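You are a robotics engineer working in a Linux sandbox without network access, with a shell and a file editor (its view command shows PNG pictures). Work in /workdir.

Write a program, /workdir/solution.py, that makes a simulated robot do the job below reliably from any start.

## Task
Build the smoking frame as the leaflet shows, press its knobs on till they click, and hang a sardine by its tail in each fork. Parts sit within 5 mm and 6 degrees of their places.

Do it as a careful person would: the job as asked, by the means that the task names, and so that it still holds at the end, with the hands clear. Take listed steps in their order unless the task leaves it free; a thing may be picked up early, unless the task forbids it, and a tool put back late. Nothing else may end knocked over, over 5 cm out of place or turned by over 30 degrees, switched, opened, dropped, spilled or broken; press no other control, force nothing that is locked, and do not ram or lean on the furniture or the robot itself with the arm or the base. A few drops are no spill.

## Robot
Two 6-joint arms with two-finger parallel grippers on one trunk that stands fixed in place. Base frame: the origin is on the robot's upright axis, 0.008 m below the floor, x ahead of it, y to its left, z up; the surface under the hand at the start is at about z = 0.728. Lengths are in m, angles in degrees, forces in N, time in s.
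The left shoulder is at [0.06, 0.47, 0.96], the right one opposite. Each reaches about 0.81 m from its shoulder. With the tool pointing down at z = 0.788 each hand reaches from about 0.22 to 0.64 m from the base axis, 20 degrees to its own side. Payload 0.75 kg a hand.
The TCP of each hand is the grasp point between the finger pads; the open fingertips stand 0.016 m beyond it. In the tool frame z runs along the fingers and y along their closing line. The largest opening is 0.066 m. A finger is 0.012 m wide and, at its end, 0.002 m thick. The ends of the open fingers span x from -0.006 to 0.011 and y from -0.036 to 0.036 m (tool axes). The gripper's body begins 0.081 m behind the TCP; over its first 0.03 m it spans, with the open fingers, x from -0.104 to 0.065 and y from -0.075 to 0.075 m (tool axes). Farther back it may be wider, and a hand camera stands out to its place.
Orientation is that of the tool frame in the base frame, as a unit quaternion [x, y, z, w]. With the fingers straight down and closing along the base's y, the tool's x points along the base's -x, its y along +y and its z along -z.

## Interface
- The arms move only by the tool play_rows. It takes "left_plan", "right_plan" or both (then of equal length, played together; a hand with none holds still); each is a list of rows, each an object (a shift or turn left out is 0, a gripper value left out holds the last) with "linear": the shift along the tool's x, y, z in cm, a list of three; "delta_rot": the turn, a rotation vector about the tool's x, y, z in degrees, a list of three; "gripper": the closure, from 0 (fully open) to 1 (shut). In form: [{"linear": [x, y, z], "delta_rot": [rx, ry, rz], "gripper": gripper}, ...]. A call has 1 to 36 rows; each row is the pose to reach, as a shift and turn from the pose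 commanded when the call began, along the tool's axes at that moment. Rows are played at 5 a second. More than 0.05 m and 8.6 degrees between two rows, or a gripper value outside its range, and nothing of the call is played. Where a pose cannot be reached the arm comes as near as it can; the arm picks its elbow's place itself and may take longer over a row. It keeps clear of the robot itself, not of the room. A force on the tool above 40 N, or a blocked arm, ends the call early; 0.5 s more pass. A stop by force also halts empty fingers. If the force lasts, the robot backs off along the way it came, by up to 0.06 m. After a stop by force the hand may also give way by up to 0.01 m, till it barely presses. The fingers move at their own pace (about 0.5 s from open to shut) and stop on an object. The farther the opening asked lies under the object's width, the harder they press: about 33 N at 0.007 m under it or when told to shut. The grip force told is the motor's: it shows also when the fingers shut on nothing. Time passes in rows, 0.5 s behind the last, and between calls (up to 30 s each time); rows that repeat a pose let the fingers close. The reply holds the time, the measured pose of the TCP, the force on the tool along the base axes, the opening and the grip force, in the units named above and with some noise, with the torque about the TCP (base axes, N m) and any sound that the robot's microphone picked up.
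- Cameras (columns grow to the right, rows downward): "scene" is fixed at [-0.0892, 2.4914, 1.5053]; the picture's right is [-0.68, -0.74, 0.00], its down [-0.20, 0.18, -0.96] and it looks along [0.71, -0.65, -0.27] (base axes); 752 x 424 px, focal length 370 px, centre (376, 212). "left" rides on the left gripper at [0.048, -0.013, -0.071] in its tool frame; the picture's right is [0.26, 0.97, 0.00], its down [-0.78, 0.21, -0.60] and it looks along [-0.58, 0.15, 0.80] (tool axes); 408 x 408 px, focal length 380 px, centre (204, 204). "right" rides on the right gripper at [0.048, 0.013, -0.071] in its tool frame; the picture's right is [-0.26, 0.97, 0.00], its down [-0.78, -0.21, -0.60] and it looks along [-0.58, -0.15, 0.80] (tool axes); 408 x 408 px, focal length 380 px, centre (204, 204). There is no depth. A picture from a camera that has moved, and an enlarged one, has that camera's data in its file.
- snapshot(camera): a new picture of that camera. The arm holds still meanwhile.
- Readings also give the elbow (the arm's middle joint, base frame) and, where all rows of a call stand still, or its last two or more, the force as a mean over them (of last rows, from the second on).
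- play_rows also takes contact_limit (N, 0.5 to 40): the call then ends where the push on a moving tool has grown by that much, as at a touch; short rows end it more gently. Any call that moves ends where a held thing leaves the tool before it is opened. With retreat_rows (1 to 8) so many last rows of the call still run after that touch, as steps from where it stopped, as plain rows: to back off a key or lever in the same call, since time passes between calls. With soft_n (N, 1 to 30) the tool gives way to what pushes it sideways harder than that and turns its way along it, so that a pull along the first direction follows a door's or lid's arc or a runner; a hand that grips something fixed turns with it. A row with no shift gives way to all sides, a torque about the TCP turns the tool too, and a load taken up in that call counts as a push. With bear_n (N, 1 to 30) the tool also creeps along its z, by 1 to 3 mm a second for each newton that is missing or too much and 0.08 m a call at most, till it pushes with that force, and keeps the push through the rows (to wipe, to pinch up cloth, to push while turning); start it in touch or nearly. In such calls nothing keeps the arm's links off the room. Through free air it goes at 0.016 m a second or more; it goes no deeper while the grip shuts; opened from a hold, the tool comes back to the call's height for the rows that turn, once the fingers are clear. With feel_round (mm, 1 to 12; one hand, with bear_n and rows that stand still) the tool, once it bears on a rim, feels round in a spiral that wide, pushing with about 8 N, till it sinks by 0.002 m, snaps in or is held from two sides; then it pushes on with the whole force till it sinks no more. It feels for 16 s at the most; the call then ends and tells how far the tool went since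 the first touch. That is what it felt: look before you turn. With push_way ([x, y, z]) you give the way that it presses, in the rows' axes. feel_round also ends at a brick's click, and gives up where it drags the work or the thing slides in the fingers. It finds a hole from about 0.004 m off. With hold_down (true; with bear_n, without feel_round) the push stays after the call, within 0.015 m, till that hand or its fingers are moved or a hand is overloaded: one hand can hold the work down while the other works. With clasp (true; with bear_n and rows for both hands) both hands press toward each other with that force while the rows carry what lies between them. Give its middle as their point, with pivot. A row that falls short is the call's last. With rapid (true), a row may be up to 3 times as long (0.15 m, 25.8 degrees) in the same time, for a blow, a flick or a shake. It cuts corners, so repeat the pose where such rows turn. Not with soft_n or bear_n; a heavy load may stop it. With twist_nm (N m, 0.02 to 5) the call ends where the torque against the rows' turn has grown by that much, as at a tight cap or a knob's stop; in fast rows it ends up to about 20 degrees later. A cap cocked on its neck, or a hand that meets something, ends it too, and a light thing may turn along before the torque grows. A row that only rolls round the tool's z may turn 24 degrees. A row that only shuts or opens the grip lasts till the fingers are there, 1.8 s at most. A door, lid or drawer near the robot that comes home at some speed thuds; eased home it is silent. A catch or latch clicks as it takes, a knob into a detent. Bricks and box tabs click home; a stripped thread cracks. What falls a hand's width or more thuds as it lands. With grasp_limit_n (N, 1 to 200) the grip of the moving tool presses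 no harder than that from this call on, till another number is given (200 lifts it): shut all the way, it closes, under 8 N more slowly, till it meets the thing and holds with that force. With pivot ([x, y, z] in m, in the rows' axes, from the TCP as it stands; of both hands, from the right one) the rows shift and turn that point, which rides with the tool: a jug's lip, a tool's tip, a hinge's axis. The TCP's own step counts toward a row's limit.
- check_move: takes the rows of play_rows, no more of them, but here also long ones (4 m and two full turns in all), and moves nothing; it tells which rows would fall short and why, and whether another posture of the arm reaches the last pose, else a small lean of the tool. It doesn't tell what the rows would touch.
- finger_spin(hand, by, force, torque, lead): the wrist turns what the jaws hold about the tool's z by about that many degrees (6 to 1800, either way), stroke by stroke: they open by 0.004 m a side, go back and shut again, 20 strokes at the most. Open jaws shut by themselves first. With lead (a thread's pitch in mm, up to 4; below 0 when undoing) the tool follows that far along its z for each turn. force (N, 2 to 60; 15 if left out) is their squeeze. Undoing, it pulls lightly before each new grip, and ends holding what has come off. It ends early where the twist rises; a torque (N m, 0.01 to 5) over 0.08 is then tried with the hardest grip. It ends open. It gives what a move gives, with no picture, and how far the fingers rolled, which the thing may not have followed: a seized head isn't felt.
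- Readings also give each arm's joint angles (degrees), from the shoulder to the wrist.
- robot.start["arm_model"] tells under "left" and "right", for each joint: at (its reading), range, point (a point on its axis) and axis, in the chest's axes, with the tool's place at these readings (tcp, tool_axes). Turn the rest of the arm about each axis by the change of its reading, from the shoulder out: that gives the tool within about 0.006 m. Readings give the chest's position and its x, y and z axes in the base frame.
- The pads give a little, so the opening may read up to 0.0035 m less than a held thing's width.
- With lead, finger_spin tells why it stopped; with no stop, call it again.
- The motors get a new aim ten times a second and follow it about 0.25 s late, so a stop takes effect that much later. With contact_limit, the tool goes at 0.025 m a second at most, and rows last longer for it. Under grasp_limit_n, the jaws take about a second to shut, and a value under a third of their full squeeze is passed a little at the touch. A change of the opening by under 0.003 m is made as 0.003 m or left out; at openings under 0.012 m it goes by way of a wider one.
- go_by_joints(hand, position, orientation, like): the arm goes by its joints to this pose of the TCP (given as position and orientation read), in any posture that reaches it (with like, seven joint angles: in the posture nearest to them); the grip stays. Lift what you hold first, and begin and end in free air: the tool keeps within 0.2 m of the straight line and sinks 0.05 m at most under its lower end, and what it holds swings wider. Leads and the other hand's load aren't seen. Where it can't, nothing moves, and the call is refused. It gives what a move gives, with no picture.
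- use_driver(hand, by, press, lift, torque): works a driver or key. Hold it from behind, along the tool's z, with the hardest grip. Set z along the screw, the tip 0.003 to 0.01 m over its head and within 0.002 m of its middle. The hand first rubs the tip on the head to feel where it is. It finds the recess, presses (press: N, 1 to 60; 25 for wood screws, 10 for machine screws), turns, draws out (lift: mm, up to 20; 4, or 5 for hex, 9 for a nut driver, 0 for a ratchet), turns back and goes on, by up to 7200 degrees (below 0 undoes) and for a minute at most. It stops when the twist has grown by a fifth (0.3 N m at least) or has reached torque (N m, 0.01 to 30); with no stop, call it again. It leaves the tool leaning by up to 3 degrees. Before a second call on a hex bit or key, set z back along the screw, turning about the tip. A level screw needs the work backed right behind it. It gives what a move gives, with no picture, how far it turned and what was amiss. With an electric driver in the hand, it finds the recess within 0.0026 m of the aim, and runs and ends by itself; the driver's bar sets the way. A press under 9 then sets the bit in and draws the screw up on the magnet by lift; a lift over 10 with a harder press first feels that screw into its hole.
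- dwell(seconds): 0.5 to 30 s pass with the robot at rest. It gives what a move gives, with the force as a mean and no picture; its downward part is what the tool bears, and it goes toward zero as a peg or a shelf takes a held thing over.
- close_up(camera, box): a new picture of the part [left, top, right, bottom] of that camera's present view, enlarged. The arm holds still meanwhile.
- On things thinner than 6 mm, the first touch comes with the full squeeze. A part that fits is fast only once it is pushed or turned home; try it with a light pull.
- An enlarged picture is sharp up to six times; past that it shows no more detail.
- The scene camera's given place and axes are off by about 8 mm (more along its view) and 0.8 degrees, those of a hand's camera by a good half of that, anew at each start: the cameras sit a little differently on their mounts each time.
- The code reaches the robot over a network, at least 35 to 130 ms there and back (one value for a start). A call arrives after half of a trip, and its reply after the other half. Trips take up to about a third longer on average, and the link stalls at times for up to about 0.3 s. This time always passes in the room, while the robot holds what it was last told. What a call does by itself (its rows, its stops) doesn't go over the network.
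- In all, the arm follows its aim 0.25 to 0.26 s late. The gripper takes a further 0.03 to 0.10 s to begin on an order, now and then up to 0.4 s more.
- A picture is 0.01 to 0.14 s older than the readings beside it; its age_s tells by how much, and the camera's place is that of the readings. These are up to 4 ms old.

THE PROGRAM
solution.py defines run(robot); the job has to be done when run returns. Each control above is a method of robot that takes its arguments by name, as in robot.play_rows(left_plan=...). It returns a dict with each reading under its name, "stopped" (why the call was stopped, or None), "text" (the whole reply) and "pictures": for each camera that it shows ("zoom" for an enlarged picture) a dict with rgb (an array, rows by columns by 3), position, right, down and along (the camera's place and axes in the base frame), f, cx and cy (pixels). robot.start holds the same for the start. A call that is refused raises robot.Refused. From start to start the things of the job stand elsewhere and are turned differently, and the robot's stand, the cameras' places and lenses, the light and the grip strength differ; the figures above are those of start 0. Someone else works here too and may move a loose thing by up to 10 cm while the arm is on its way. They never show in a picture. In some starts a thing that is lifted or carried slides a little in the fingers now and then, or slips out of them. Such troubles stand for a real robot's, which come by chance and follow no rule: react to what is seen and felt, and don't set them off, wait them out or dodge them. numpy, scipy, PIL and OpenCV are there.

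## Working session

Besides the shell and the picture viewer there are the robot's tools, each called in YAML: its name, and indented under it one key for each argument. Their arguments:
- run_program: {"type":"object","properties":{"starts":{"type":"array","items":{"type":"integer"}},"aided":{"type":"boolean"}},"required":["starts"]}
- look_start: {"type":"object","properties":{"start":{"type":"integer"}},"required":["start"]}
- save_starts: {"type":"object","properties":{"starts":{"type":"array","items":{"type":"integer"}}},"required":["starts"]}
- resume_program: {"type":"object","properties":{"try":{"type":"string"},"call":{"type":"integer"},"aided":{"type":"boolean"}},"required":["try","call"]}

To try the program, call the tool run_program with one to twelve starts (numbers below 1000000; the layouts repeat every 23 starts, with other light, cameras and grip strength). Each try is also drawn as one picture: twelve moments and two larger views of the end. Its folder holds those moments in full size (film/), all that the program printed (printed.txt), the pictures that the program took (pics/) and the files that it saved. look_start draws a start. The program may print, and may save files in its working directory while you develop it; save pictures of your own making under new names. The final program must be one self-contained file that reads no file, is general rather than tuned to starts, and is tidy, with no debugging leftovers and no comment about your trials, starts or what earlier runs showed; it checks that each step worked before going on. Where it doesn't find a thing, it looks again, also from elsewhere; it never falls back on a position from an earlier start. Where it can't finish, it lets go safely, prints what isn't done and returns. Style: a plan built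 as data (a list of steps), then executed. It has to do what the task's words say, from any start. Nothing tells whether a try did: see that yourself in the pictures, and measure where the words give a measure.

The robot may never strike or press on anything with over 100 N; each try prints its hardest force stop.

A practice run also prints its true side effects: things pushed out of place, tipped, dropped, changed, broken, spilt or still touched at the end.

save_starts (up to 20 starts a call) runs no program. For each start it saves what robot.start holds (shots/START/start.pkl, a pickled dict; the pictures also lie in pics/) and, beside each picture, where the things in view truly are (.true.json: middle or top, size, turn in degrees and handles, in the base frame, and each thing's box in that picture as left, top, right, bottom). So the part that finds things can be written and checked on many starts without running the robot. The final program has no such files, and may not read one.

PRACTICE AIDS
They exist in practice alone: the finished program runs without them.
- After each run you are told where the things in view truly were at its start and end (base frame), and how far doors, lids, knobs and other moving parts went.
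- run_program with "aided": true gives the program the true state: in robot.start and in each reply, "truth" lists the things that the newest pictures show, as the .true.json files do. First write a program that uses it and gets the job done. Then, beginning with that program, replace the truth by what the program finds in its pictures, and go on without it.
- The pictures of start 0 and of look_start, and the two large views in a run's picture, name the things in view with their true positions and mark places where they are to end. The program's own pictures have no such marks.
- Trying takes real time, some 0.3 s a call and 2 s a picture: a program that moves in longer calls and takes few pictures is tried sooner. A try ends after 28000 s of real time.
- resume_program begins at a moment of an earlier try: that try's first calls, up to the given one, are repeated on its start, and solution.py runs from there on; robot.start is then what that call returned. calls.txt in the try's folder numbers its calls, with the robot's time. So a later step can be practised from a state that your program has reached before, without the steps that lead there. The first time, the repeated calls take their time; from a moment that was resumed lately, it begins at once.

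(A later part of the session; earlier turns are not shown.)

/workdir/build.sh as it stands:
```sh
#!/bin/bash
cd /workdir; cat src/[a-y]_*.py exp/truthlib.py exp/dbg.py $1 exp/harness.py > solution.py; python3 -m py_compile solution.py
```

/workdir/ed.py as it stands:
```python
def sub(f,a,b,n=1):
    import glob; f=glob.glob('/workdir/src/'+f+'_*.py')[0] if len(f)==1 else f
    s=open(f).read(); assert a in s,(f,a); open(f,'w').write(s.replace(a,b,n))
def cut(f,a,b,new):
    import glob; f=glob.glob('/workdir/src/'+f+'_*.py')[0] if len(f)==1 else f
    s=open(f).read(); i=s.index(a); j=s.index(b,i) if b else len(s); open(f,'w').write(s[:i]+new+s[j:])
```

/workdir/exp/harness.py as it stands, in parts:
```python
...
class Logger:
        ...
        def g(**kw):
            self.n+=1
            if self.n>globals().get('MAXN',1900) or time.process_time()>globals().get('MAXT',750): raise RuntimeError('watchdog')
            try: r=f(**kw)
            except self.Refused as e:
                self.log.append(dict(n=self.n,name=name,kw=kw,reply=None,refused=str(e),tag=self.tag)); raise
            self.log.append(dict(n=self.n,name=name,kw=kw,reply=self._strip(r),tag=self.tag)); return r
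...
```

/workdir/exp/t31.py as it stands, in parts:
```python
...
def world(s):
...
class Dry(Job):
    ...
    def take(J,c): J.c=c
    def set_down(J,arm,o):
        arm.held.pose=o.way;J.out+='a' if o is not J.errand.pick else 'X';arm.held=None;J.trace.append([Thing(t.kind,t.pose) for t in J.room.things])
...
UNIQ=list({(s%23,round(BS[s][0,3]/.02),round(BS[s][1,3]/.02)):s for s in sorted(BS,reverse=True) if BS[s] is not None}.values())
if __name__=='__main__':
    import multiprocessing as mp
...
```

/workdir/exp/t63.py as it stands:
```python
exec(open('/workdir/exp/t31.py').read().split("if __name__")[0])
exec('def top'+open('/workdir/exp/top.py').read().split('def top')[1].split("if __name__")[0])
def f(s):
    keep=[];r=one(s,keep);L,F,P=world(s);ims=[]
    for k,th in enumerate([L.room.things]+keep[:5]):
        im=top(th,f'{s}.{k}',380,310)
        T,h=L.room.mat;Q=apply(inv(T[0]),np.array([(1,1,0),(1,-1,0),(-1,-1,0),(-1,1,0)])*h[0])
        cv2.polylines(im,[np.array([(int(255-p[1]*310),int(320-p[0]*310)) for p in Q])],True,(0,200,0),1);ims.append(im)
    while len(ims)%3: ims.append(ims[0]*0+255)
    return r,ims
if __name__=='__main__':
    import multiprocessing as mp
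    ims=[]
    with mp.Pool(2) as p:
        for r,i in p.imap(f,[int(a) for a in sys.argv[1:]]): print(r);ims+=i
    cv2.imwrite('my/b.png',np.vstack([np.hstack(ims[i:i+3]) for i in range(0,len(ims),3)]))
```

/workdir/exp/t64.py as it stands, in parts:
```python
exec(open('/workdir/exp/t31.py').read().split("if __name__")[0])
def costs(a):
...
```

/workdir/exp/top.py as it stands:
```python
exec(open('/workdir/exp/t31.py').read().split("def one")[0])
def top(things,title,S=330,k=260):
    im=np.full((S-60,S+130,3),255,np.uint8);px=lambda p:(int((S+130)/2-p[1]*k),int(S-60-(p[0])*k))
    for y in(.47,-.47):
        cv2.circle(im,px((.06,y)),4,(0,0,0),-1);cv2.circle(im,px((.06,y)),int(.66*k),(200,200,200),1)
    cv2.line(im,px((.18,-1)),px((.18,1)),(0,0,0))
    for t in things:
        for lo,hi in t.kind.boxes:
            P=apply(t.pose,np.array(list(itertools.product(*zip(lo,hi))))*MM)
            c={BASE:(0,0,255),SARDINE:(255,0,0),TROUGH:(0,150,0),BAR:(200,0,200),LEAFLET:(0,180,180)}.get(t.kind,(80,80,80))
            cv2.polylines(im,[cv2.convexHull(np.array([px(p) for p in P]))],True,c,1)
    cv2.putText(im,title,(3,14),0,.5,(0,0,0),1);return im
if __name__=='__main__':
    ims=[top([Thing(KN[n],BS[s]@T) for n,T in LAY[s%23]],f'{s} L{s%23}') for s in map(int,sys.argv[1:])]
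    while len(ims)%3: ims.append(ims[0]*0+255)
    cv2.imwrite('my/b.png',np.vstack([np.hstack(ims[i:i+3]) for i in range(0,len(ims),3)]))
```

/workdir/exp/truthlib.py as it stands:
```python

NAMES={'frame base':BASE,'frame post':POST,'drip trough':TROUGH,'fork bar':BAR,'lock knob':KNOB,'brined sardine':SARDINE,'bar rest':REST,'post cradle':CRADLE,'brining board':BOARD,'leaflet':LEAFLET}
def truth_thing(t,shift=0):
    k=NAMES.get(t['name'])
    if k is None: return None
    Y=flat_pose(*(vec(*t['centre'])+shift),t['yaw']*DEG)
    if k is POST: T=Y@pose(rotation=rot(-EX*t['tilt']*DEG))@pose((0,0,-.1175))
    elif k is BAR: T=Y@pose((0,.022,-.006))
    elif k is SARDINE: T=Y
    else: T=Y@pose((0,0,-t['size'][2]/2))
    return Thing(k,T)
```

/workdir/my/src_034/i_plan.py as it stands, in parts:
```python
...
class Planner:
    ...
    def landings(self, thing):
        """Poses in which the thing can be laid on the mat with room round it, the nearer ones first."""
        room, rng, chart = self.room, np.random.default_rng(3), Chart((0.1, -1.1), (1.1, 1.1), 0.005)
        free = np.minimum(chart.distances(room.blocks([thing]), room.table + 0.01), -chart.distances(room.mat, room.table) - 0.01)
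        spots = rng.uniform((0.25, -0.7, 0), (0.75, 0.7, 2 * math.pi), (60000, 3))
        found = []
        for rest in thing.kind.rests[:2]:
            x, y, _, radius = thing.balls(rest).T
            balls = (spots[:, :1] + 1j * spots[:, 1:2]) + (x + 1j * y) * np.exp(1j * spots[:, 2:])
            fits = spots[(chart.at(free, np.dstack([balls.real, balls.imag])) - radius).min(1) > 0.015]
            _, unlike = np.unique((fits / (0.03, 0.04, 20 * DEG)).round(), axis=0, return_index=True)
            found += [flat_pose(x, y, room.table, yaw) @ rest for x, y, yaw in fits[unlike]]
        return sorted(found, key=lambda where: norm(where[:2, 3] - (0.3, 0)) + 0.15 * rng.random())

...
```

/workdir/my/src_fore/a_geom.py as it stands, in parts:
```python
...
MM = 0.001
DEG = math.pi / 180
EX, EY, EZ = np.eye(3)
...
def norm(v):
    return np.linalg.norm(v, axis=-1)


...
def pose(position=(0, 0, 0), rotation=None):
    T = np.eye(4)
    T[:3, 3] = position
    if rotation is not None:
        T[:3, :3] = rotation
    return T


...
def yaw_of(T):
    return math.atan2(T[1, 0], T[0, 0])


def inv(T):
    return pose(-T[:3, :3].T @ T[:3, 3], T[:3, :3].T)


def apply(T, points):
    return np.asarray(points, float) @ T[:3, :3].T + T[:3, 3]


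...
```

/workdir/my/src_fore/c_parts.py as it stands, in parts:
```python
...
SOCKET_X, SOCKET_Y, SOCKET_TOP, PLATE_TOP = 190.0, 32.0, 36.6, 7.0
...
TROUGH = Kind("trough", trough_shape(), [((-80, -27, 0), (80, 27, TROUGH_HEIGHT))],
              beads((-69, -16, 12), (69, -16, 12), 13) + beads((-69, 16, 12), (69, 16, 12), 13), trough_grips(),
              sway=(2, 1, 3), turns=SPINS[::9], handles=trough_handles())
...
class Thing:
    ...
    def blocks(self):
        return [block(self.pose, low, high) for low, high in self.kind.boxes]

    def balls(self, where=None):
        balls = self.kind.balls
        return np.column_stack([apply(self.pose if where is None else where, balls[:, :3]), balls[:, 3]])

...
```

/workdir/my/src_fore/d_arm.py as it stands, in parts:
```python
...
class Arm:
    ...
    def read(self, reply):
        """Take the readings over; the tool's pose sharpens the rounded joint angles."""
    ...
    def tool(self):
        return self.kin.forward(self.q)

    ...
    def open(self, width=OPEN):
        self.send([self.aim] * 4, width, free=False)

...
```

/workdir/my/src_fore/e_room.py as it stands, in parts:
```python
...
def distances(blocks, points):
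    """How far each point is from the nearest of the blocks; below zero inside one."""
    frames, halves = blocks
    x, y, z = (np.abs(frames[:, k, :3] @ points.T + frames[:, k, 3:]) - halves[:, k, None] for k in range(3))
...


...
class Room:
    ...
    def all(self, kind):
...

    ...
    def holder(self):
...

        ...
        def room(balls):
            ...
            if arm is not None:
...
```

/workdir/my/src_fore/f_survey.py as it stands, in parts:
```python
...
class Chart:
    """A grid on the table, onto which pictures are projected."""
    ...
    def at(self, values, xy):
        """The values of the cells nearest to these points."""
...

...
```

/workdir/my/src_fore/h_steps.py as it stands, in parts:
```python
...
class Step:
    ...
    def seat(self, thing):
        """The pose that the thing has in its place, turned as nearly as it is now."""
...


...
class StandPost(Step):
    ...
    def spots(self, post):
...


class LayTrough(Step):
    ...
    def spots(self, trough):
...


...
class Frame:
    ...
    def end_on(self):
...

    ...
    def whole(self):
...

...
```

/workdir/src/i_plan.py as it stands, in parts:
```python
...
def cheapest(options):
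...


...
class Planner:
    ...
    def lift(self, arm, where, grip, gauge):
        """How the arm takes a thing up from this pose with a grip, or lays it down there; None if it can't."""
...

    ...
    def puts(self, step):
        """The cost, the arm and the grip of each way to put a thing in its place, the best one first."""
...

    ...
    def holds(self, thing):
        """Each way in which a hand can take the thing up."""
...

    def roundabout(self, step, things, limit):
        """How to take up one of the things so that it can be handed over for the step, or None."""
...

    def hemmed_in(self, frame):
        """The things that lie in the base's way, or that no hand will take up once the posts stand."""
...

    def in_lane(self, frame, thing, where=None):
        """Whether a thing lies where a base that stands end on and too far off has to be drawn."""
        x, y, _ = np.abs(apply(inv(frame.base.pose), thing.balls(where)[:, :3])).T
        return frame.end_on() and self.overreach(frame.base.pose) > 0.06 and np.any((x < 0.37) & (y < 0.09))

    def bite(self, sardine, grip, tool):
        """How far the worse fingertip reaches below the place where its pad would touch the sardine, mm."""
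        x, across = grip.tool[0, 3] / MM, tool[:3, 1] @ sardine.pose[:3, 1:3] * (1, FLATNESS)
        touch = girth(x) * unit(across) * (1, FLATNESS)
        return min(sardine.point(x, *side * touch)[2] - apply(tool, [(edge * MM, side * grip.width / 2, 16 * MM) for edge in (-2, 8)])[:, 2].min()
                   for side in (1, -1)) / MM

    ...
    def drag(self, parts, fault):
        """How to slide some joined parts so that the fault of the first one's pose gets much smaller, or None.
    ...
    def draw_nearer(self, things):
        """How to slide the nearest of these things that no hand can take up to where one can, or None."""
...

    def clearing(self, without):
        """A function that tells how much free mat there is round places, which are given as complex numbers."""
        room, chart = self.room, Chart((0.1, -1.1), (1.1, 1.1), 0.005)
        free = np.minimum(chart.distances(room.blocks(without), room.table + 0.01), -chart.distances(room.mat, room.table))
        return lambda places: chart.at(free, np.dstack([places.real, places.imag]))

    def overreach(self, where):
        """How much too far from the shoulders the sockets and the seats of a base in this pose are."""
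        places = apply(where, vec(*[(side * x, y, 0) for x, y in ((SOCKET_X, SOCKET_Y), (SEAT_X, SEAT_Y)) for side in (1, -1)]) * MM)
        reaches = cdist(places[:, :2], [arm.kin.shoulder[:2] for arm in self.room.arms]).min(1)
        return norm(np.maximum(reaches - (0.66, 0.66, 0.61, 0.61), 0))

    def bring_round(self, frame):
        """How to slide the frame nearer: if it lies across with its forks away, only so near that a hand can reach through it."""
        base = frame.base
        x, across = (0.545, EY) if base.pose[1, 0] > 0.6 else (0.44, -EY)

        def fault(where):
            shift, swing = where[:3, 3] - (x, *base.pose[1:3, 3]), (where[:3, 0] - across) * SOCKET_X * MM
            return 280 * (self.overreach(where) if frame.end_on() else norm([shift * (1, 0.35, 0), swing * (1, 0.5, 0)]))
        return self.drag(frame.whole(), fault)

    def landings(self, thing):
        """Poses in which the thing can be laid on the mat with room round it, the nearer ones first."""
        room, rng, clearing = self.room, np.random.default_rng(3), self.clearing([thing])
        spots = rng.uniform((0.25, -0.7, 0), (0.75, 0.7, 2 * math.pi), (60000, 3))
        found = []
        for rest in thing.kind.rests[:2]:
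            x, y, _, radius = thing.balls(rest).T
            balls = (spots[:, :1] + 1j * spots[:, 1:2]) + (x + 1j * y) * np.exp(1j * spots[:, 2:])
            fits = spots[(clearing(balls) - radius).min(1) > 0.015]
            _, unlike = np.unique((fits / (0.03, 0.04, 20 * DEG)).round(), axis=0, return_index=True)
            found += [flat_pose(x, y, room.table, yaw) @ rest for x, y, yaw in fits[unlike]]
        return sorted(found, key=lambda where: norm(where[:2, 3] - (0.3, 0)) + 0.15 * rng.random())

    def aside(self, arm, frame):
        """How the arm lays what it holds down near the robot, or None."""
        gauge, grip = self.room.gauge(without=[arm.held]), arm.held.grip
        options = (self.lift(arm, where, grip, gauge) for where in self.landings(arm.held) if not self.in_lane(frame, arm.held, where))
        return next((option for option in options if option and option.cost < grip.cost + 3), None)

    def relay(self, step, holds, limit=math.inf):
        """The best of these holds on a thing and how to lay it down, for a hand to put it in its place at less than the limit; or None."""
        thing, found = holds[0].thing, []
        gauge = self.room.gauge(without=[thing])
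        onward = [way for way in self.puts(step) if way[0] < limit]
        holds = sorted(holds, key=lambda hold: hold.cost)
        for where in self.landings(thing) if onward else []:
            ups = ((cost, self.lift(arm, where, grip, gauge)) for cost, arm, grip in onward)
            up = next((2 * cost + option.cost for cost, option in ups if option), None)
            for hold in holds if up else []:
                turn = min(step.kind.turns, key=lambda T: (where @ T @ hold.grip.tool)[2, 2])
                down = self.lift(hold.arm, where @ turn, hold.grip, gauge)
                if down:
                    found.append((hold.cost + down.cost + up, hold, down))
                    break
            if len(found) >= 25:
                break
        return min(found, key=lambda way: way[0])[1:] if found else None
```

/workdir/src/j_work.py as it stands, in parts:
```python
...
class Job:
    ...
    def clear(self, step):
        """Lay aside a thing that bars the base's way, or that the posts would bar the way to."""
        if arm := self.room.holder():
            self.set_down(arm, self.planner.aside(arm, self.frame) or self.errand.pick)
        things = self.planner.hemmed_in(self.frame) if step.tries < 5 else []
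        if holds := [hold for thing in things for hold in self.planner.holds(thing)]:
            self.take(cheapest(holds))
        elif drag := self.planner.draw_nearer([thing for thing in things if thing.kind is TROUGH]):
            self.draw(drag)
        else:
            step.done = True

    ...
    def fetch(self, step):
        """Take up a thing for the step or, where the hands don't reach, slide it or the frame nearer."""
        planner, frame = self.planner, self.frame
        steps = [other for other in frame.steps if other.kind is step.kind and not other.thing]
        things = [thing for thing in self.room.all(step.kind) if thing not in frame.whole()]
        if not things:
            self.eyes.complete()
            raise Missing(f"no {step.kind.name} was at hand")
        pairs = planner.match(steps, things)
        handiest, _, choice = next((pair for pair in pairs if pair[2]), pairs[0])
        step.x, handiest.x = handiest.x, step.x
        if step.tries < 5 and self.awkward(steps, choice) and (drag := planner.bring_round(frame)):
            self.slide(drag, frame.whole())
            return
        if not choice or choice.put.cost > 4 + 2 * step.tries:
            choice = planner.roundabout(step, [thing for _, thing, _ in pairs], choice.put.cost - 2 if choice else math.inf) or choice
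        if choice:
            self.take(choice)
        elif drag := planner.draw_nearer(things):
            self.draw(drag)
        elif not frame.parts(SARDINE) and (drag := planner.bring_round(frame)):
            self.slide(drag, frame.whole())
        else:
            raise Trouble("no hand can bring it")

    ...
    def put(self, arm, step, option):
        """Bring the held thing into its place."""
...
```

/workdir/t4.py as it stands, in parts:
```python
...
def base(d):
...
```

View /workdir/my/b.png

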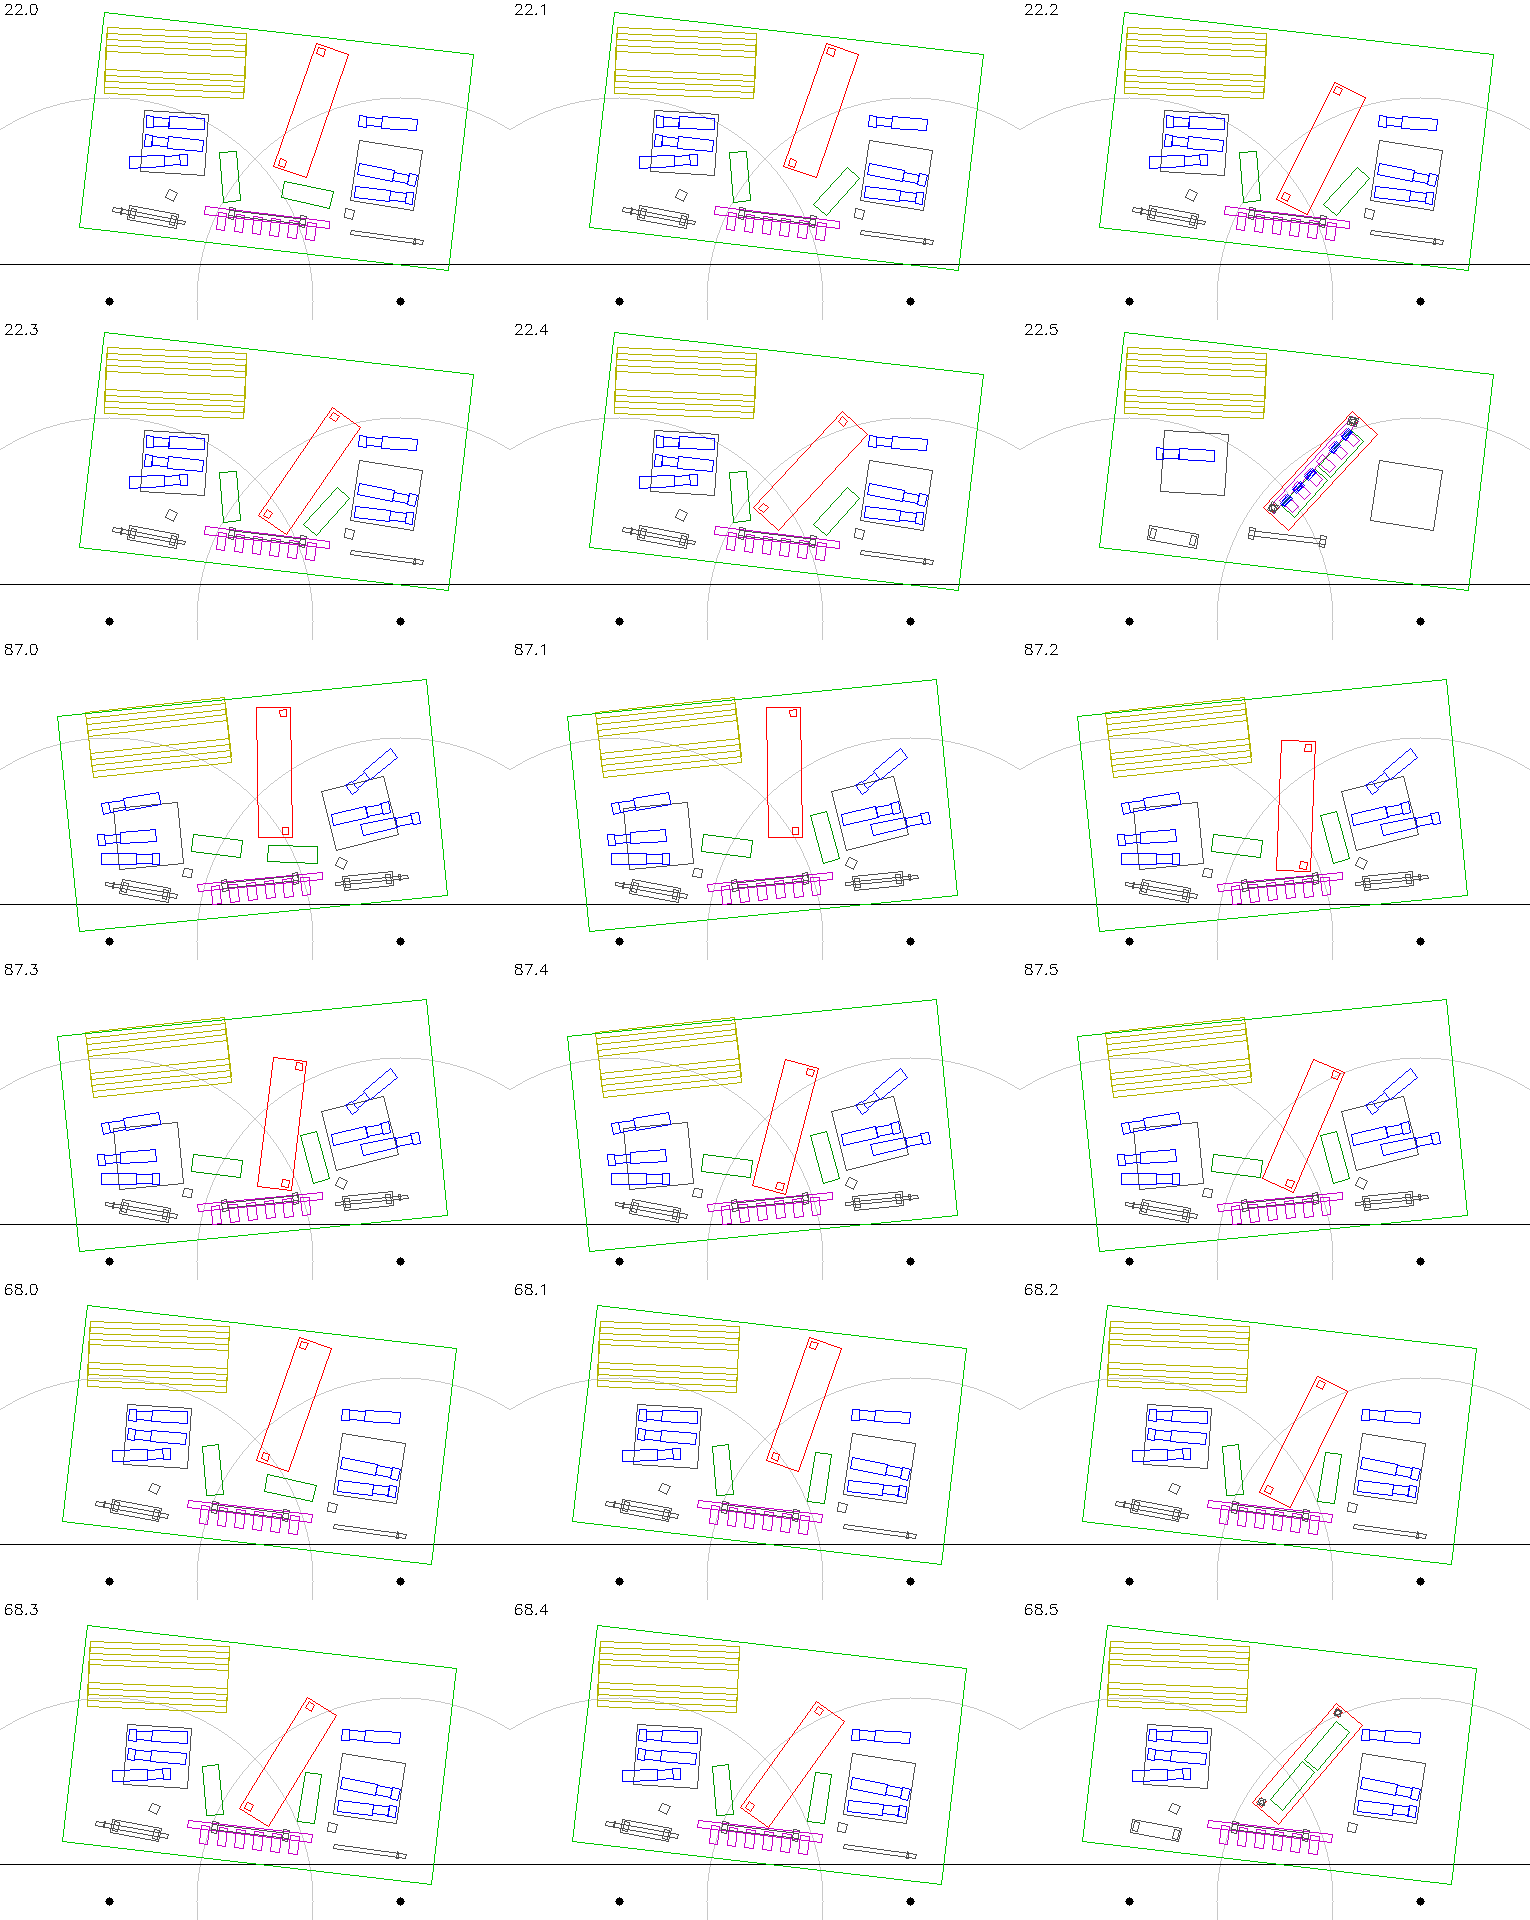

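```bash
cd /workdir && cat > exp/t65.py <<'E'
exec(open('/workdir/exp/t31.py').read().split("if __name__")[0])
def upto(s,n):
    L,F,P=world(s);R=L.room;J=Dry(L,F,P);st=F.steps[0]
    while not st.done:
        st.tries+=.5;J.c=None;J.clear(st)
        if J.c: J.c.arm.held=J.c.thing;J.c.thing.grip=J.c.grip;J.errand=J.c
    for st in [s for s in F.steps if s.kind][:n]:
        st.tries=1;J.c=None
        while not J.c: J.fetch(st)
        st.thing=J.c.thing;st.thing.pose=st.seat(st.thing)
    return J,F,P,R
gs=lambda g:((g.tool[:3,3]/MM).round().tolist(),(np.arcsin(g.tool[:2,2])/DEG).round().tolist(),round(g.tool[1,1]))
def rep(a):
    s,n=a;J,F,P,R=upto(s,n);steps=[s for s in F.steps if s.kind][n:];k=steps[0].kind;o=[f'{s} {F.base.pose[:3,3]} {yaw_of(F.base.pose)/DEG}']
    for st in steps:
        if st.kind is k:
            for arm in R.arms: o.append(f'put {st.x} {arm.side} '+str([(round(float(c),1),gs(g)) for c,a,g in P.puts(st) if a is arm][:5]))
    for t in R.all(k):
        if t not in F.whole():
            for arm in R.arms: o.append(f'pick {t.middle} {arm.side} '+str([(round(float(h.cost),1),gs(h.grip)) for h in sorted(P.holds(t),key=lambda h:h.cost) if h.arm is arm][:5]))
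    return '\n'.join(o)
if __name__=='__main__':
    import multiprocessing as mp
    with mp.Pool(2) as p:
        for r in p.imap(rep,[tuple(map(int,a.split(':'))) for a in sys.argv[1:]]): print(r)
E
python exp/t65.py 22:2 87:4
```

```text
22 [ 0.544 -0.147  0.718] -42.630094140473055
put -86.0 left [(13.1, ([-45.0, 0.0, 27.0], [40.0, 0.0], 1)), (13.1, ([45.0, 0.0, 27.0], [-40.0, 0.0], -1)), (14.0, ([-48.0, 0.0, 24.0], [40.0, 0.0], -1)), (14.0, ([48.0, 0.0, 24.0], [-40.0, 0.0], 1))]
put -86.0 right [(0.8, ([2.0, 0.0, 28.0], [0.0, 0.0], 1)), (0.8, ([-2.0, 0.0, 28.0], [0.0, 0.0], -1)), (1.2, ([-5.0, 0.0, 27.0], [15.0, 0.0], -1)), (1.2, ([5.0, 0.0, 27.0], [-15.0, 0.0], 1)), (1.3, ([-0.0, 0.0, 28.0], [15.0, 0.0], 1))]
put 86.0 left []
put 86.0 right [(2.0, ([-0.0, 0.0, 28.0], [15.0, 0.0], 1)), (2.0, ([0.0, 0.0, 28.0], [-15.0, 0.0], -1)), (2.1, ([-5.0, 0.0, 27.0], [15.0, 0.0], -1)), (2.1, ([5.0, 0.0, 27.0], [-15.0, 0.0], 1)), (2.2, ([-7.0, 0.0, 25.0], [30.0, 0.0], -1))]
pick [0.462 0.081 0.729] left [(2.8, ([22.0, 0.0, 28.0], [0.0, 0.0], 1)), (3.4, ([18.0, 0.0, 28.0], [0.0, 0.0], -1)), (5.6, ([-45.0, 0.0, 27.0], [40.0, 0.0], 1)), (5.8, ([-47.0, 0.0, 25.0], [30.0, 0.0], -1)), (5.8, ([-28.0, 0.0, 24.0], [40.0, 0.0], -1))]
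pick [0.462 0.081 0.729] right []
pick [ 0.415 -0.231  0.729] left []
pick [ 0.415 -0.231  0.729] right [(0.3, ([-2.0, 0.0, 28.0], [0.0, 0.0], -1)), (0.3, ([-5.0, 0.0, 27.0], [15.0, 0.0], -1)), (0.4, ([2.0, 0.0, 28.0], [0.0, 0.0], 1)), (0.4, ([5.0, 0.0, 27.0], [-15.0, 0.0], 1)), (0.5, ([0.0, 0.0, 28.0], [-15.0, 0.0], -1))]
87 [ 0.498 -0.092  0.712] 157.04404903147028
put 0 left []
put 0 right [(0.8, ([0.0, 0.0, 15.0], [-15.0, 0.0], -1)), (0.9, ([3.0, 0.0, 15.0], [-30.0, 0.0], -1)), (1.0, ([8.0, 0.0, 12.0], [-30.0, 0.0], 1)), (1.0, ([5.0, 0.0, 14.0], [-15.0, 0.0], 1)), (1.2, ([5.0, 0.0, 14.0], [-40.0, 0.0], -1))]
pick [ 0.239 -0.018  0.731] left [(5.3, ([-8.0, 0.0, 12.0], [30.0, 0.0], -1)), (5.5, ([-5.0, 0.0, 14.0], [15.0, 0.0], -1)), (6.4, ([-5.0, 0.0, 14.0], [40.0, 0.0], 1)), (7.1, ([-9.0, 0.0, 11.0], [40.0, 0.0], -1))]
pick [ 0.239 -0.018  0.731] right [(6.1, ([-5.0, 0.0, 14.0], [15.0, 0.0], -1))]
```

```bash
cd /workdir && cat > /tmp/e.py <<'E'
from ed import *
cut('i','    def in_lane(self','    def bite(self','''    def in_lane(self, frame, thing, where=None):
        """Whether this is a trough that lies where a base that stands end on and too far off has to be swung round."""
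        x, y, _ = np.abs(apply(inv(frame.base.pose), thing.balls(where)[:, :3])).T
        return thing.kind is TROUGH and frame.end_on() and self.overreach(frame.base.pose) > 0.12 and np.any((x < 0.45) & (y < 0.28))

''')
cut('i','    def bring_round(self','    def landings(self','''    def bring_round(self, frame):
        """How to slide the frame to lie across the way ahead: near if its forks face the robot, else with room to reach through it."""
        def fault(where):
            return 280 * min(norm([(where[:3, 3] - (x, *frame.base.pose[1:3, 3])) * (1, 0.35, 0),
                                   (where[:3, 0] - across) * (1, 0.5, 0) * SOCKET_X * MM]) + extra
                             for x, across, extra in ((0.44, -EY, 0), (0.545, EY, 0.04)))
        return self.drag(frame.whole(), fault)

''')
sub('j','''            choice = planner.roundabout(step, [thing for _, thing, _ in pairs], choice.put.cost - 2 if choice else math.inf) or choice
''','''            choice = planner.roundabout(step, [choice.thing], choice.put.cost - 2) or choice
''')
sub('j','''        if not choice or choice.put.cost > 4 + 2 * step.tries:
''','''        if not choice:
            choice = planner.roundabout(step, [thing for _, thing, _ in pairs], math.inf)
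        elif choice.put.cost > 4 + 2 * step.tries:
''')
E
PYTHONPATH=. python /tmp/e.py; time python exp/t63.py 22 87; python exp/t31.py 68 45 18
```

```text
multiprocessing.pool.RemoteTraceback: 
"""
Traceback (most recent call last):
  File "/workdir/exp/t63.py", line 4, in f
    keep=[];r=one(s,keep);L,F,P=world(s);ims=[]
              ~~~^^^^^^^^
  File "<string>", line 41, in one
  File "/workdir/src/j_work.py", line 133, in fetch
    if step.tries < 5 and self.awkward(steps, choice) and (drag := planner.bring_round(frame)):
                                                                   ~~~~~~~~~~~~~~~~~~~^^^^^^^
  File "/workdir/src/i_plan.py", line 290, in bring_round
    return self.drag(frame.whole(), fault)
           ~~~~~~~~~^^^^^^^^^^^^^^^^^^^^^^
  File "/workdir/src/i_plan.py", line 209, in drag
    tracks[key] = sorted(((fault(track[-1]) + len(track) / 5, track) for track in self.tracks(parts, swing @ thing.pose, point)
                  ~~~~~~^^^^^^^^^^^^^^^^^^^^^^^^^^^^^^^^^^^^^^^^^^^^^^^^^^^^^^^^^^^^^^^^^^^^^^^^^^^^^^^^^^^^^^^^^^^^^^^^^^^^^^^
  File "/workdir/src/i_plan.py", line 210, in <genexpr>
    if fault(track[-1]) < fault(thing.level) - 3), key=lambda pair: pair[0])
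       ~~~~~^^^^^^^^^^^
  File "/workdir/src/i_plan.py", line 287, in fault
    return 280 * min(norm([(where[:3, 3] - (x, *frame.base.pose[1:3, 3])) * (1, 0.35, 0),
                 ~~~^^^^^^^^^^^^^^^^^^^^^^^^^^^^^^^^^^^^^^^^^^^^^^^^^^^^^^^^^^^^^^^^^^^^^
ValueError: The truth value of an array with more than one element is ambiguous. Use a.any() or a.all()
"""

The above exception was the direct cause of the following exception:

Traceback (most recent call last):
  File "/workdir/exp/t63.py", line 15, in <module>
    for r,i in p.imap(f,[int(a) for a in sys.argv[1:]]): print(r);ims+=i
               ~~~~~~^^^^^^^^^^^^^^^^^^^^^^^^^^^^^^^^^^
ValueError: The truth value of an array with more than one element is ambiguous. Use a.any() or a.all()

real	0m5.831s
user	0m10.569s
sys	0m0.196s
multiprocessing.pool.RemoteTraceback: 
"""
Traceback (most recent call last):
  File "/workdir/exp/t31.py", line 41, in one
    if not J.c: J.fetch(st)
                ~~~~~~~^^^^
  File "/workdir/src/j_work.py", line 133, in fetch
    if step.tries < 5 and self.awkward(steps, choice) and (drag := planner.bring_round(frame)):
                                                                   ~~~~~~~~~~~~~~~~~~~^^^^^^^
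  File "/workdir/src/i_plan.py", line 290, in bring_round
    return self.drag(frame.whole(), fault)
           ~~~~~~~~~^^^^^^^^^^^^^^^^^^^^^^
  File "/workdir/src/i_plan.py", line 209, in drag
    tracks[key] = sorted(((fault(track[-1]) + len(track) / 5, track) for track in self.tracks(parts, swing @ thing.pose, point)
                  ~~~~~~^^^^^^^^^^^^^^^^^^^^^^^^^^^^^^^^^^^^^^^^^^^^^^^^^^^^^^^^^^^^^^^^^^^^^^^^^^^^^^^^^^^^^^^^^^^^^^^^^^^^^^^
  File "/workdir/src/i_plan.py", line 210, in <genexpr>
    if fault(track[-1]) < fault(thing.level) - 3), key=lambda pair: pair[0])
       ~~~~~^^^^^^^^^^^
  File "/workdir/src/i_plan.py", line 287, in fault
    return 280 * min(norm([(where[:3, 3] - (x, *frame.base.pose[1:3, 3])) * (1, 0.35, 0),
                 ~~~^^^^^^^^^^^^^^^^^^^^^^^^^^^^^^^^^^^^^^^^^^^^^^^^^^^^^^^^^^^^^^^^^^^^^
ValueError: The truth value of an array with more than one element is ambiguous. Use a.any() or a.all()
"""

The above exception was the direct cause of the following exception:

Traceback (most recent call last):
  File "/workdir/exp/t31.py", line 58, in <module>
    for r in p.imap(one,ss): print(r,flush=True)
             ~~~~~~^^^^^^^^
ValueError: The truth value of an array with more than one element is ambiguous. Use a.any() or a.all()
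```

```bash
cd /workdir && cat > /tmp/e.py <<'E'
from ed import *
sub('i','norm([(where[:3, 3] - (x, *frame','norm([*(where[:3, 3] - (x, *frame')
sub('i','   (where[:3, 0] - across) * (1, 0.5, 0)','   *(where[:3, 0] - across) * (1, 0.5, 0)')
E
PYTHONPATH=. python /tmp/e.py; time python exp/t63.py 22 87 2>&1 | tail -4; python exp/t31.py 68 45 18 2>&1 | tail -4
```

```text
 22 L22 0.68 -0.18  -19 aa DDDl1 r1 l5 r1 r3 l1 r1 l1 r1 l7 r1 r2 drel -> 0.52 -0.10 -77 31s
 87 L18 0.60 -0.06 -179 aa DDDl5 r4 r2 rel r3 r1 rel r2 l2 r3 l1 rel dl5 -> 0.49 -0.10 -148 41s
 68 L22 0.63 -0.13  -19 aa DDDl1 r2 l2 r1 l3 l1 r1 l1 r1 l2 r1 l6 r1 -> 0.47 -0.05 -74 33s
 45 L22 0.59 -0.52  -19 . DDr0 r1 r0 r1 r5 r0 r2 r0 r1 r0 r5 r2 r1 -> 0.53 -0.51 -54 29s
 18 L18 0.62 +0.29 -179 XXXXXXXXX DDDDDl0 l1 l1 l0 l1 l2 l0 l3 l2 l2 dl8 hhdPUT PUT -> 0.56 0.33 109 74s
real	0m41.858s
user	1m12.439s
sys	0m0.308s
```

View /workdir/my/b.png

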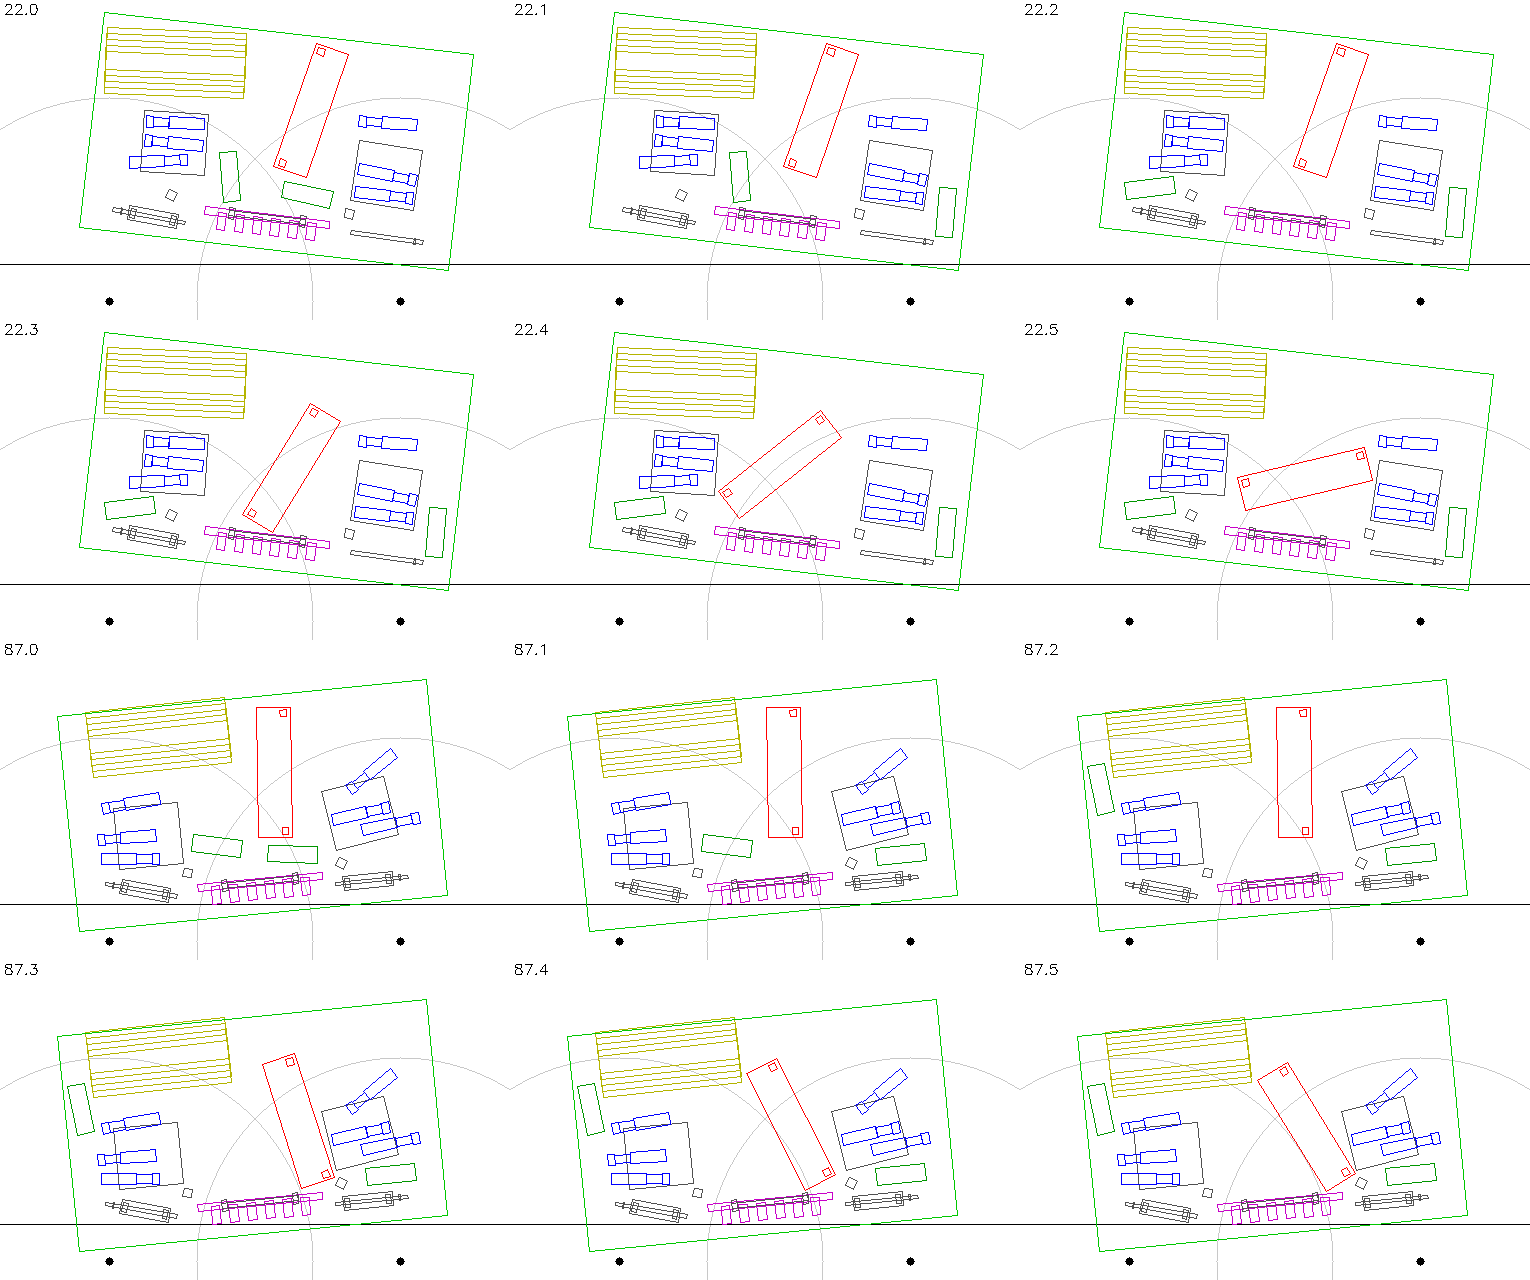

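```bash
cd /workdir && cat > /tmp/e.py <<'E'
from ed import *
cut('i','    def in_lane(self','    def bite(self','''    def in_lane(self, frame, thing, where=None):
        """Whether this is a trough that lies where a base that stands end on and far off has to be swung round."""
        x, y, _ = np.abs(apply(inv(frame.base.pose), thing.balls(where)[:, :3])).T
        far_off = min(norm(frame.base.pose[:2, 3] - arm.kin.shoulder[:2]) for arm in self.room.arms) > 0.615
        return thing.kind is TROUGH and frame.end_on() and far_off and np.any((x < 0.45) & (y < 0.28))

''')
cut('i','    def overreach(self','    def landings(self','''    def bring_round(self, frame):
        """How to slide the frame to lie across the way ahead: near if its forks face the robot, else with room to reach through it."""
        base = frame.base
        x, across = (0.545, EY) if base.pose[1, 0] > 0.6 else (0.44, -EY)

        def fault(where):
            shift, swing = where[:2, 3] - (x, base.pose[1, 3]), (where[:3, 0] - across) * SOCKET_X * MM
            return 280 * norm([shift[0], 0.35 * shift[1], swing[0], 0.5 * swing[1]])
        return self.drag(frame.whole(), fault)

''')
cut('i','    def clearing(self','    def bring_round(self','')
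sub('i','''        room, rng, clearing = self.room, np.random.default_rng(3), self.clearing([thing])
''','''        room, rng, chart = self.room, np.random.default_rng(3), Chart((0.1, -1.1), (1.1, 1.1), 0.005)
        free = np.minimum(chart.distances(room.blocks([thing]), room.table + 0.01), -chart.distances(room.mat, room.table))
''')
sub('i','''            fits = spots[(clearing(balls) - radius).min(1) > 0.015]''','''            fits = spots[(chart.at(free, np.dstack([balls.real, balls.imag])) - radius).min(1) > 0.015]''')
cut('i','    def aside(self','    def relay(self','''    def aside(self, hold, frame):
        """How a thing is laid down near the robot with this hold, or None."""
        gauge, wheres = self.room.gauge(without=[hold.thing]), self.landings(hold.thing)
        options = (self.lift(hold.arm, where, hold.grip, gauge) for where in wheres if not self.in_lane(frame, hold.thing, where))
        return next((option for option in options if option and option.cost < hold.grip.cost + 3), None)

''')
cut('j','''        if arm := self.room.holder():
            self.set_down(arm, self.planner.aside''','''        elif drag := self.planner.draw_nearer([thing for thing in things if thing.kind is TROUGH''','''        if arm := self.room.holder():
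            self.set_down(arm, self.planner.aside(self.errand, self.frame) or self.errand.pick)
        things = self.planner.hemmed_in(self.frame) if step.tries < 5 else []
        holds = (cheapest(self.planner.holds(thing)) for thing in things)
        if hold := next((hold for hold in holds if hold and self.planner.aside(hold, self.frame)), None):
            self.take(hold)
''')
E
PYTHONPATH=. python /tmp/e.py; time python exp/t31.py 2>&1 | tail -70
```

```text
Still running in the background as job /tmp/bash_jobs.1000/9a335db35ffe (pid 4957).
```

```bash
cat /tmp/bash_jobs.1000/9a335db35ffe/stdout; cd /workdir && ./build.sh exp/none.py
```

```text
  0 L0  0.60 +0.22  -98 . l0 r2 l1 l3 l2 l1 l2 l0 l1 l2 rel rel drel 17s
 23 L0  0.58 -0.13  -98 . l1 r1 r5 r1 Dr2 l2 r1 l4 r0 r0 r3 rel rel -> 0.51 -0.19 -76 20s
  1 L1  0.54 +0.07  -90 . l0 r1 l1 r4 Dl2 l1 r1 l0 r1 l2 r3 l1 rel -> 0.51 0.09 -101 20s
 47 L1  0.62 -0.24  -90 . r0 rel r4 r2 r2 r1 rel r0 r1 rel rel hrel hdrel 23s
  2 L2  0.55 +0.12   97 . r1 l0 l4 l2 l1 r1 l0 Drel l2 l4 l3 rel ddrel -> 0.54 0.12 92 49s
 25 L2  0.55 -0.03   97 . r1 l1 r4 l6 DREL r1 l1 l3 r2 l5 r4 l7 dPUT -> 0.54 -0.03 92 42s
 48 L2  0.56 +0.22   97 . r1 l0 l2 l1 l1 l2 l0 l1 l2 l3 hddddddddPUT rel dPUT 66s
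  3 L3  0.57 -0.05  -92 . l1 r1 l5 r2 r5 l2 r1 l1 r1 l2 r1 dl7 hdr1 19s
 26 L3  0.59 +0.34  -92 a l0 l1 l1 l1 l3 l1 l2 l0 l1 l6 l7 hdl7 PIK 18s
 49 L3  0.53 -0.00  -92 . l1 r1 l2 r2 Dl3 l1 r1 l1 r1 l1 r1 l1 hdr2 -> 0.49 -0.00 -80 23s
  4 L4  0.54 -0.07  -96 . l1 r1 l5 r1 r4 l1 r1 l1 r1 l1 r1 ddr5 dl4 21s
 73 L4  0.58 -0.08  -96 . l1 r1 l7 r2 r4 l2 r1 l1 r1 l3 r1 dddr6 hdrel 22s
  5 L5  0.50 +0.02   77 . r1 l1 r4 l3 l3 r0 l1 Dl4 r3 r4 l3 r6 l4 -> 0.54 0.03 91 48s
 28 L5  0.56 +0.17   77 . r1 l0 l3 l2 l1 r1 l1 l2 l2 l3 rel rel drel 31s
 51 L5  0.61 +0.12   77 . r1 l0 Dl7 l5 l3 r1 l1 r4 l2 l3 rel dl4 hr11 -> 0.57 0.09 91 34s
  6 L6  0.57 +0.00  -87 . l1 r0 l3 r4 Dl6 l1 r1 l1 r1 l1 r2 l1 rel -> 0.53 0.00 -105 20s
 75 L6  0.58 -0.25  -87 . l3 r0 r2 r1 r2 r2 r1 r0 r1 rel rel drel REL 23s
  7 L7  0.48 -0.09  -83 . l5 r1 r2 r0 r2 l1 r1 l1 r0 l2 r1 l7 r1 23s
  8 L8  0.57 -0.06  -88 . l1 r1 l5 r3 Dr2 l2 r1 l1 r1 l1 r2 r1 dl1 -> 0.52 -0.06 -106 20s
 54 L8  0.52 -0.01  -88 . l1 r1 l2 r2 Dr4 l1 r1 l3 r1 l1 r1 l1 r1 -> 0.49 -0.00 -100 22s
  9 L9  0.63 -0.08  -88 . l1 r1 Dr8 r2 r5 l2 r1 l1 r1 r1 dl3 drel hdrel -> 0.59 -0.08 -103 18s
 10 L10 0.61 -0.21  -87 . l3 r0 r4 r2 r2 r1 rel r1 rel dr2 drel hdrel dr7 19s
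 33 L10 0.56 -0.06  -87 . l1 r1 l5 r2 r5 l1 r1 l1 r2 l2 r1 rel dr2 19s
 11 L11 0.46 +0.03  -89 d l7 r1 r7 l3 l5 l1 r0 l1 r1 l1 r1 l1 r3 24s
 57 L11 0.61 +0.03  -89 . l1 r1 l4 DDPIK l4 l1 r2 l1 r1 l1 l1 dr2 dr6 -> 0.56 0.06 -78 16s
 80 L11 0.55 +0.38  -89 d l0 l1 l1 l2 l1 l1 l1 l1 l0 l0 rel drel PIK 20s
 12 L12 0.54 -0.02  -96 . l1 r1 l3 r2 Dl4 l1 r1 l1 r0 l1 r1 r11 dl3 -> 0.49 -0.03 -78 20s
 35 L12 0.60 +0.03  -96 . l1 r1 l4 r5 Dl3 l1 r2 l2 r0 l1 r1 hl3 dr6 -> 0.53 0.02 -71 19s
 13 L13 0.51 -0.01  -97 . l1 r1 l2 r2 Dl2 l1 r1 l1 r1 l1 r1 r2 ddl4 -> 0.48 0.01 -85 23s
 59 L13 0.58 -0.31  -97 . r6 r0 r1 r1 r2 r2 r1 r0 r1 rel drel dr1 hhdddrel 27s
 14 L14 0.55 +0.09  -92 . l0 r1 l1 l5 l5 l1 r2 l1 r1 l1 r2 rel ddl1 24s
 37 L14 0.50 -0.01  -92 . l1 r1 l2 r1 Dr4 l1 r1 l1 r4 l1 r1 r1 dddddl3 -> 0.47 -0.03 -85 44s
 15 L15 0.53 -0.01  -83 . l1 r1 l2 r3 Dr3 l1 r1 l1 r1 l1 r1 dl2 hhdr1 -> 0.49 -0.01 -98 23s
 16 L16 0.55 -0.01  -85 . l1 r1 l3 r3 Dr2 l1 r1 l1 r1 l1 l2 dr2 hdddddrel -> 0.50 -0.01 -103 28s
 39 L16 0.49 +0.03  -85 . l5 r1 l1 r2 l4 l1 r1 l2 r1 l1 r2 l1 ddddrel 27s
 17 L17 0.56 +0.27  -79 . l0 l3 l1 l1 l1 l1 l2 l1 l0 rel rel dl1 hdrel 20s
 40 L17 0.56 +0.02  -79 . l1 r1 l2 r5 Dl4 l1 r1 l1 r1 l1 r1 rel dl1 -> 0.50 0.03 -104 20s
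 18 L18 0.62 +0.29 -179 . DDl1 l2 l2 l0 l2 Dl1 l2 l0 l1 rel dl6 drel hhrel -> 0.53 0.23 -157 36s
 87 L18 0.60 -0.06 -179 aa DDDl5 r4 r2 rel r3 r1 rel r2 l2 r3 l1 rel dl5 -> 0.49 -0.10 -148 42s
 19 L19 0.48 +0.04  -91 . l1 r1 l1 r2 l2 l1 r1 l1 r1 r2 l1 r2 dl2 24s
 65 L19 0.58 -0.16  -91 . l1 r0 r3 r1 r2 l3 r1 l3 r6 r1 rel dr4 hddrel 22s
 20 L20 0.59 -0.02 -101 . l1 r1 l6 r3 Dr3 l1 r1 l1 r1 l1 r1 hdl7 drel -> 0.53 -0.03 -76 22s
 66 L20 0.58 -0.12 -100 . l1 r0 r5 r1 r3 l4 r1 l2 r1 rel r1 hdrel drel 21s
 21 L21 0.57 +0.03   81 . r1 l1 Dr7 l5 l14 r1 l1 l4 r2 r6 l3 l6 rel -> 0.55 0.04 89 38s
 44 L21 0.55 +0.29   81 . l2 l0 l1 l1 l1 l1 l0 l10 l1 l3 l3 rel dPUT 28s
 22 L22 0.68 -0.18  -19 aa DDDl1 r1 l5 r1 r3 l1 r1 l1 r1 l7 r1 r2 drel -> 0.52 -0.10 -77 34s
 45 L22 0.59 -0.52  -19 . DDr0 r1 r0 r1 r5 r0 r2 r0 r1 r0 r5 r2 r1 -> 0.53 -0.51 -54 30s
 68 L22 0.63 -0.13  -19 aa DDDl1 r2 l2 r1 l3 l1 r1 l1 r1 l2 r1 l6 r1 -> 0.47 -0.05 -74 34s
```

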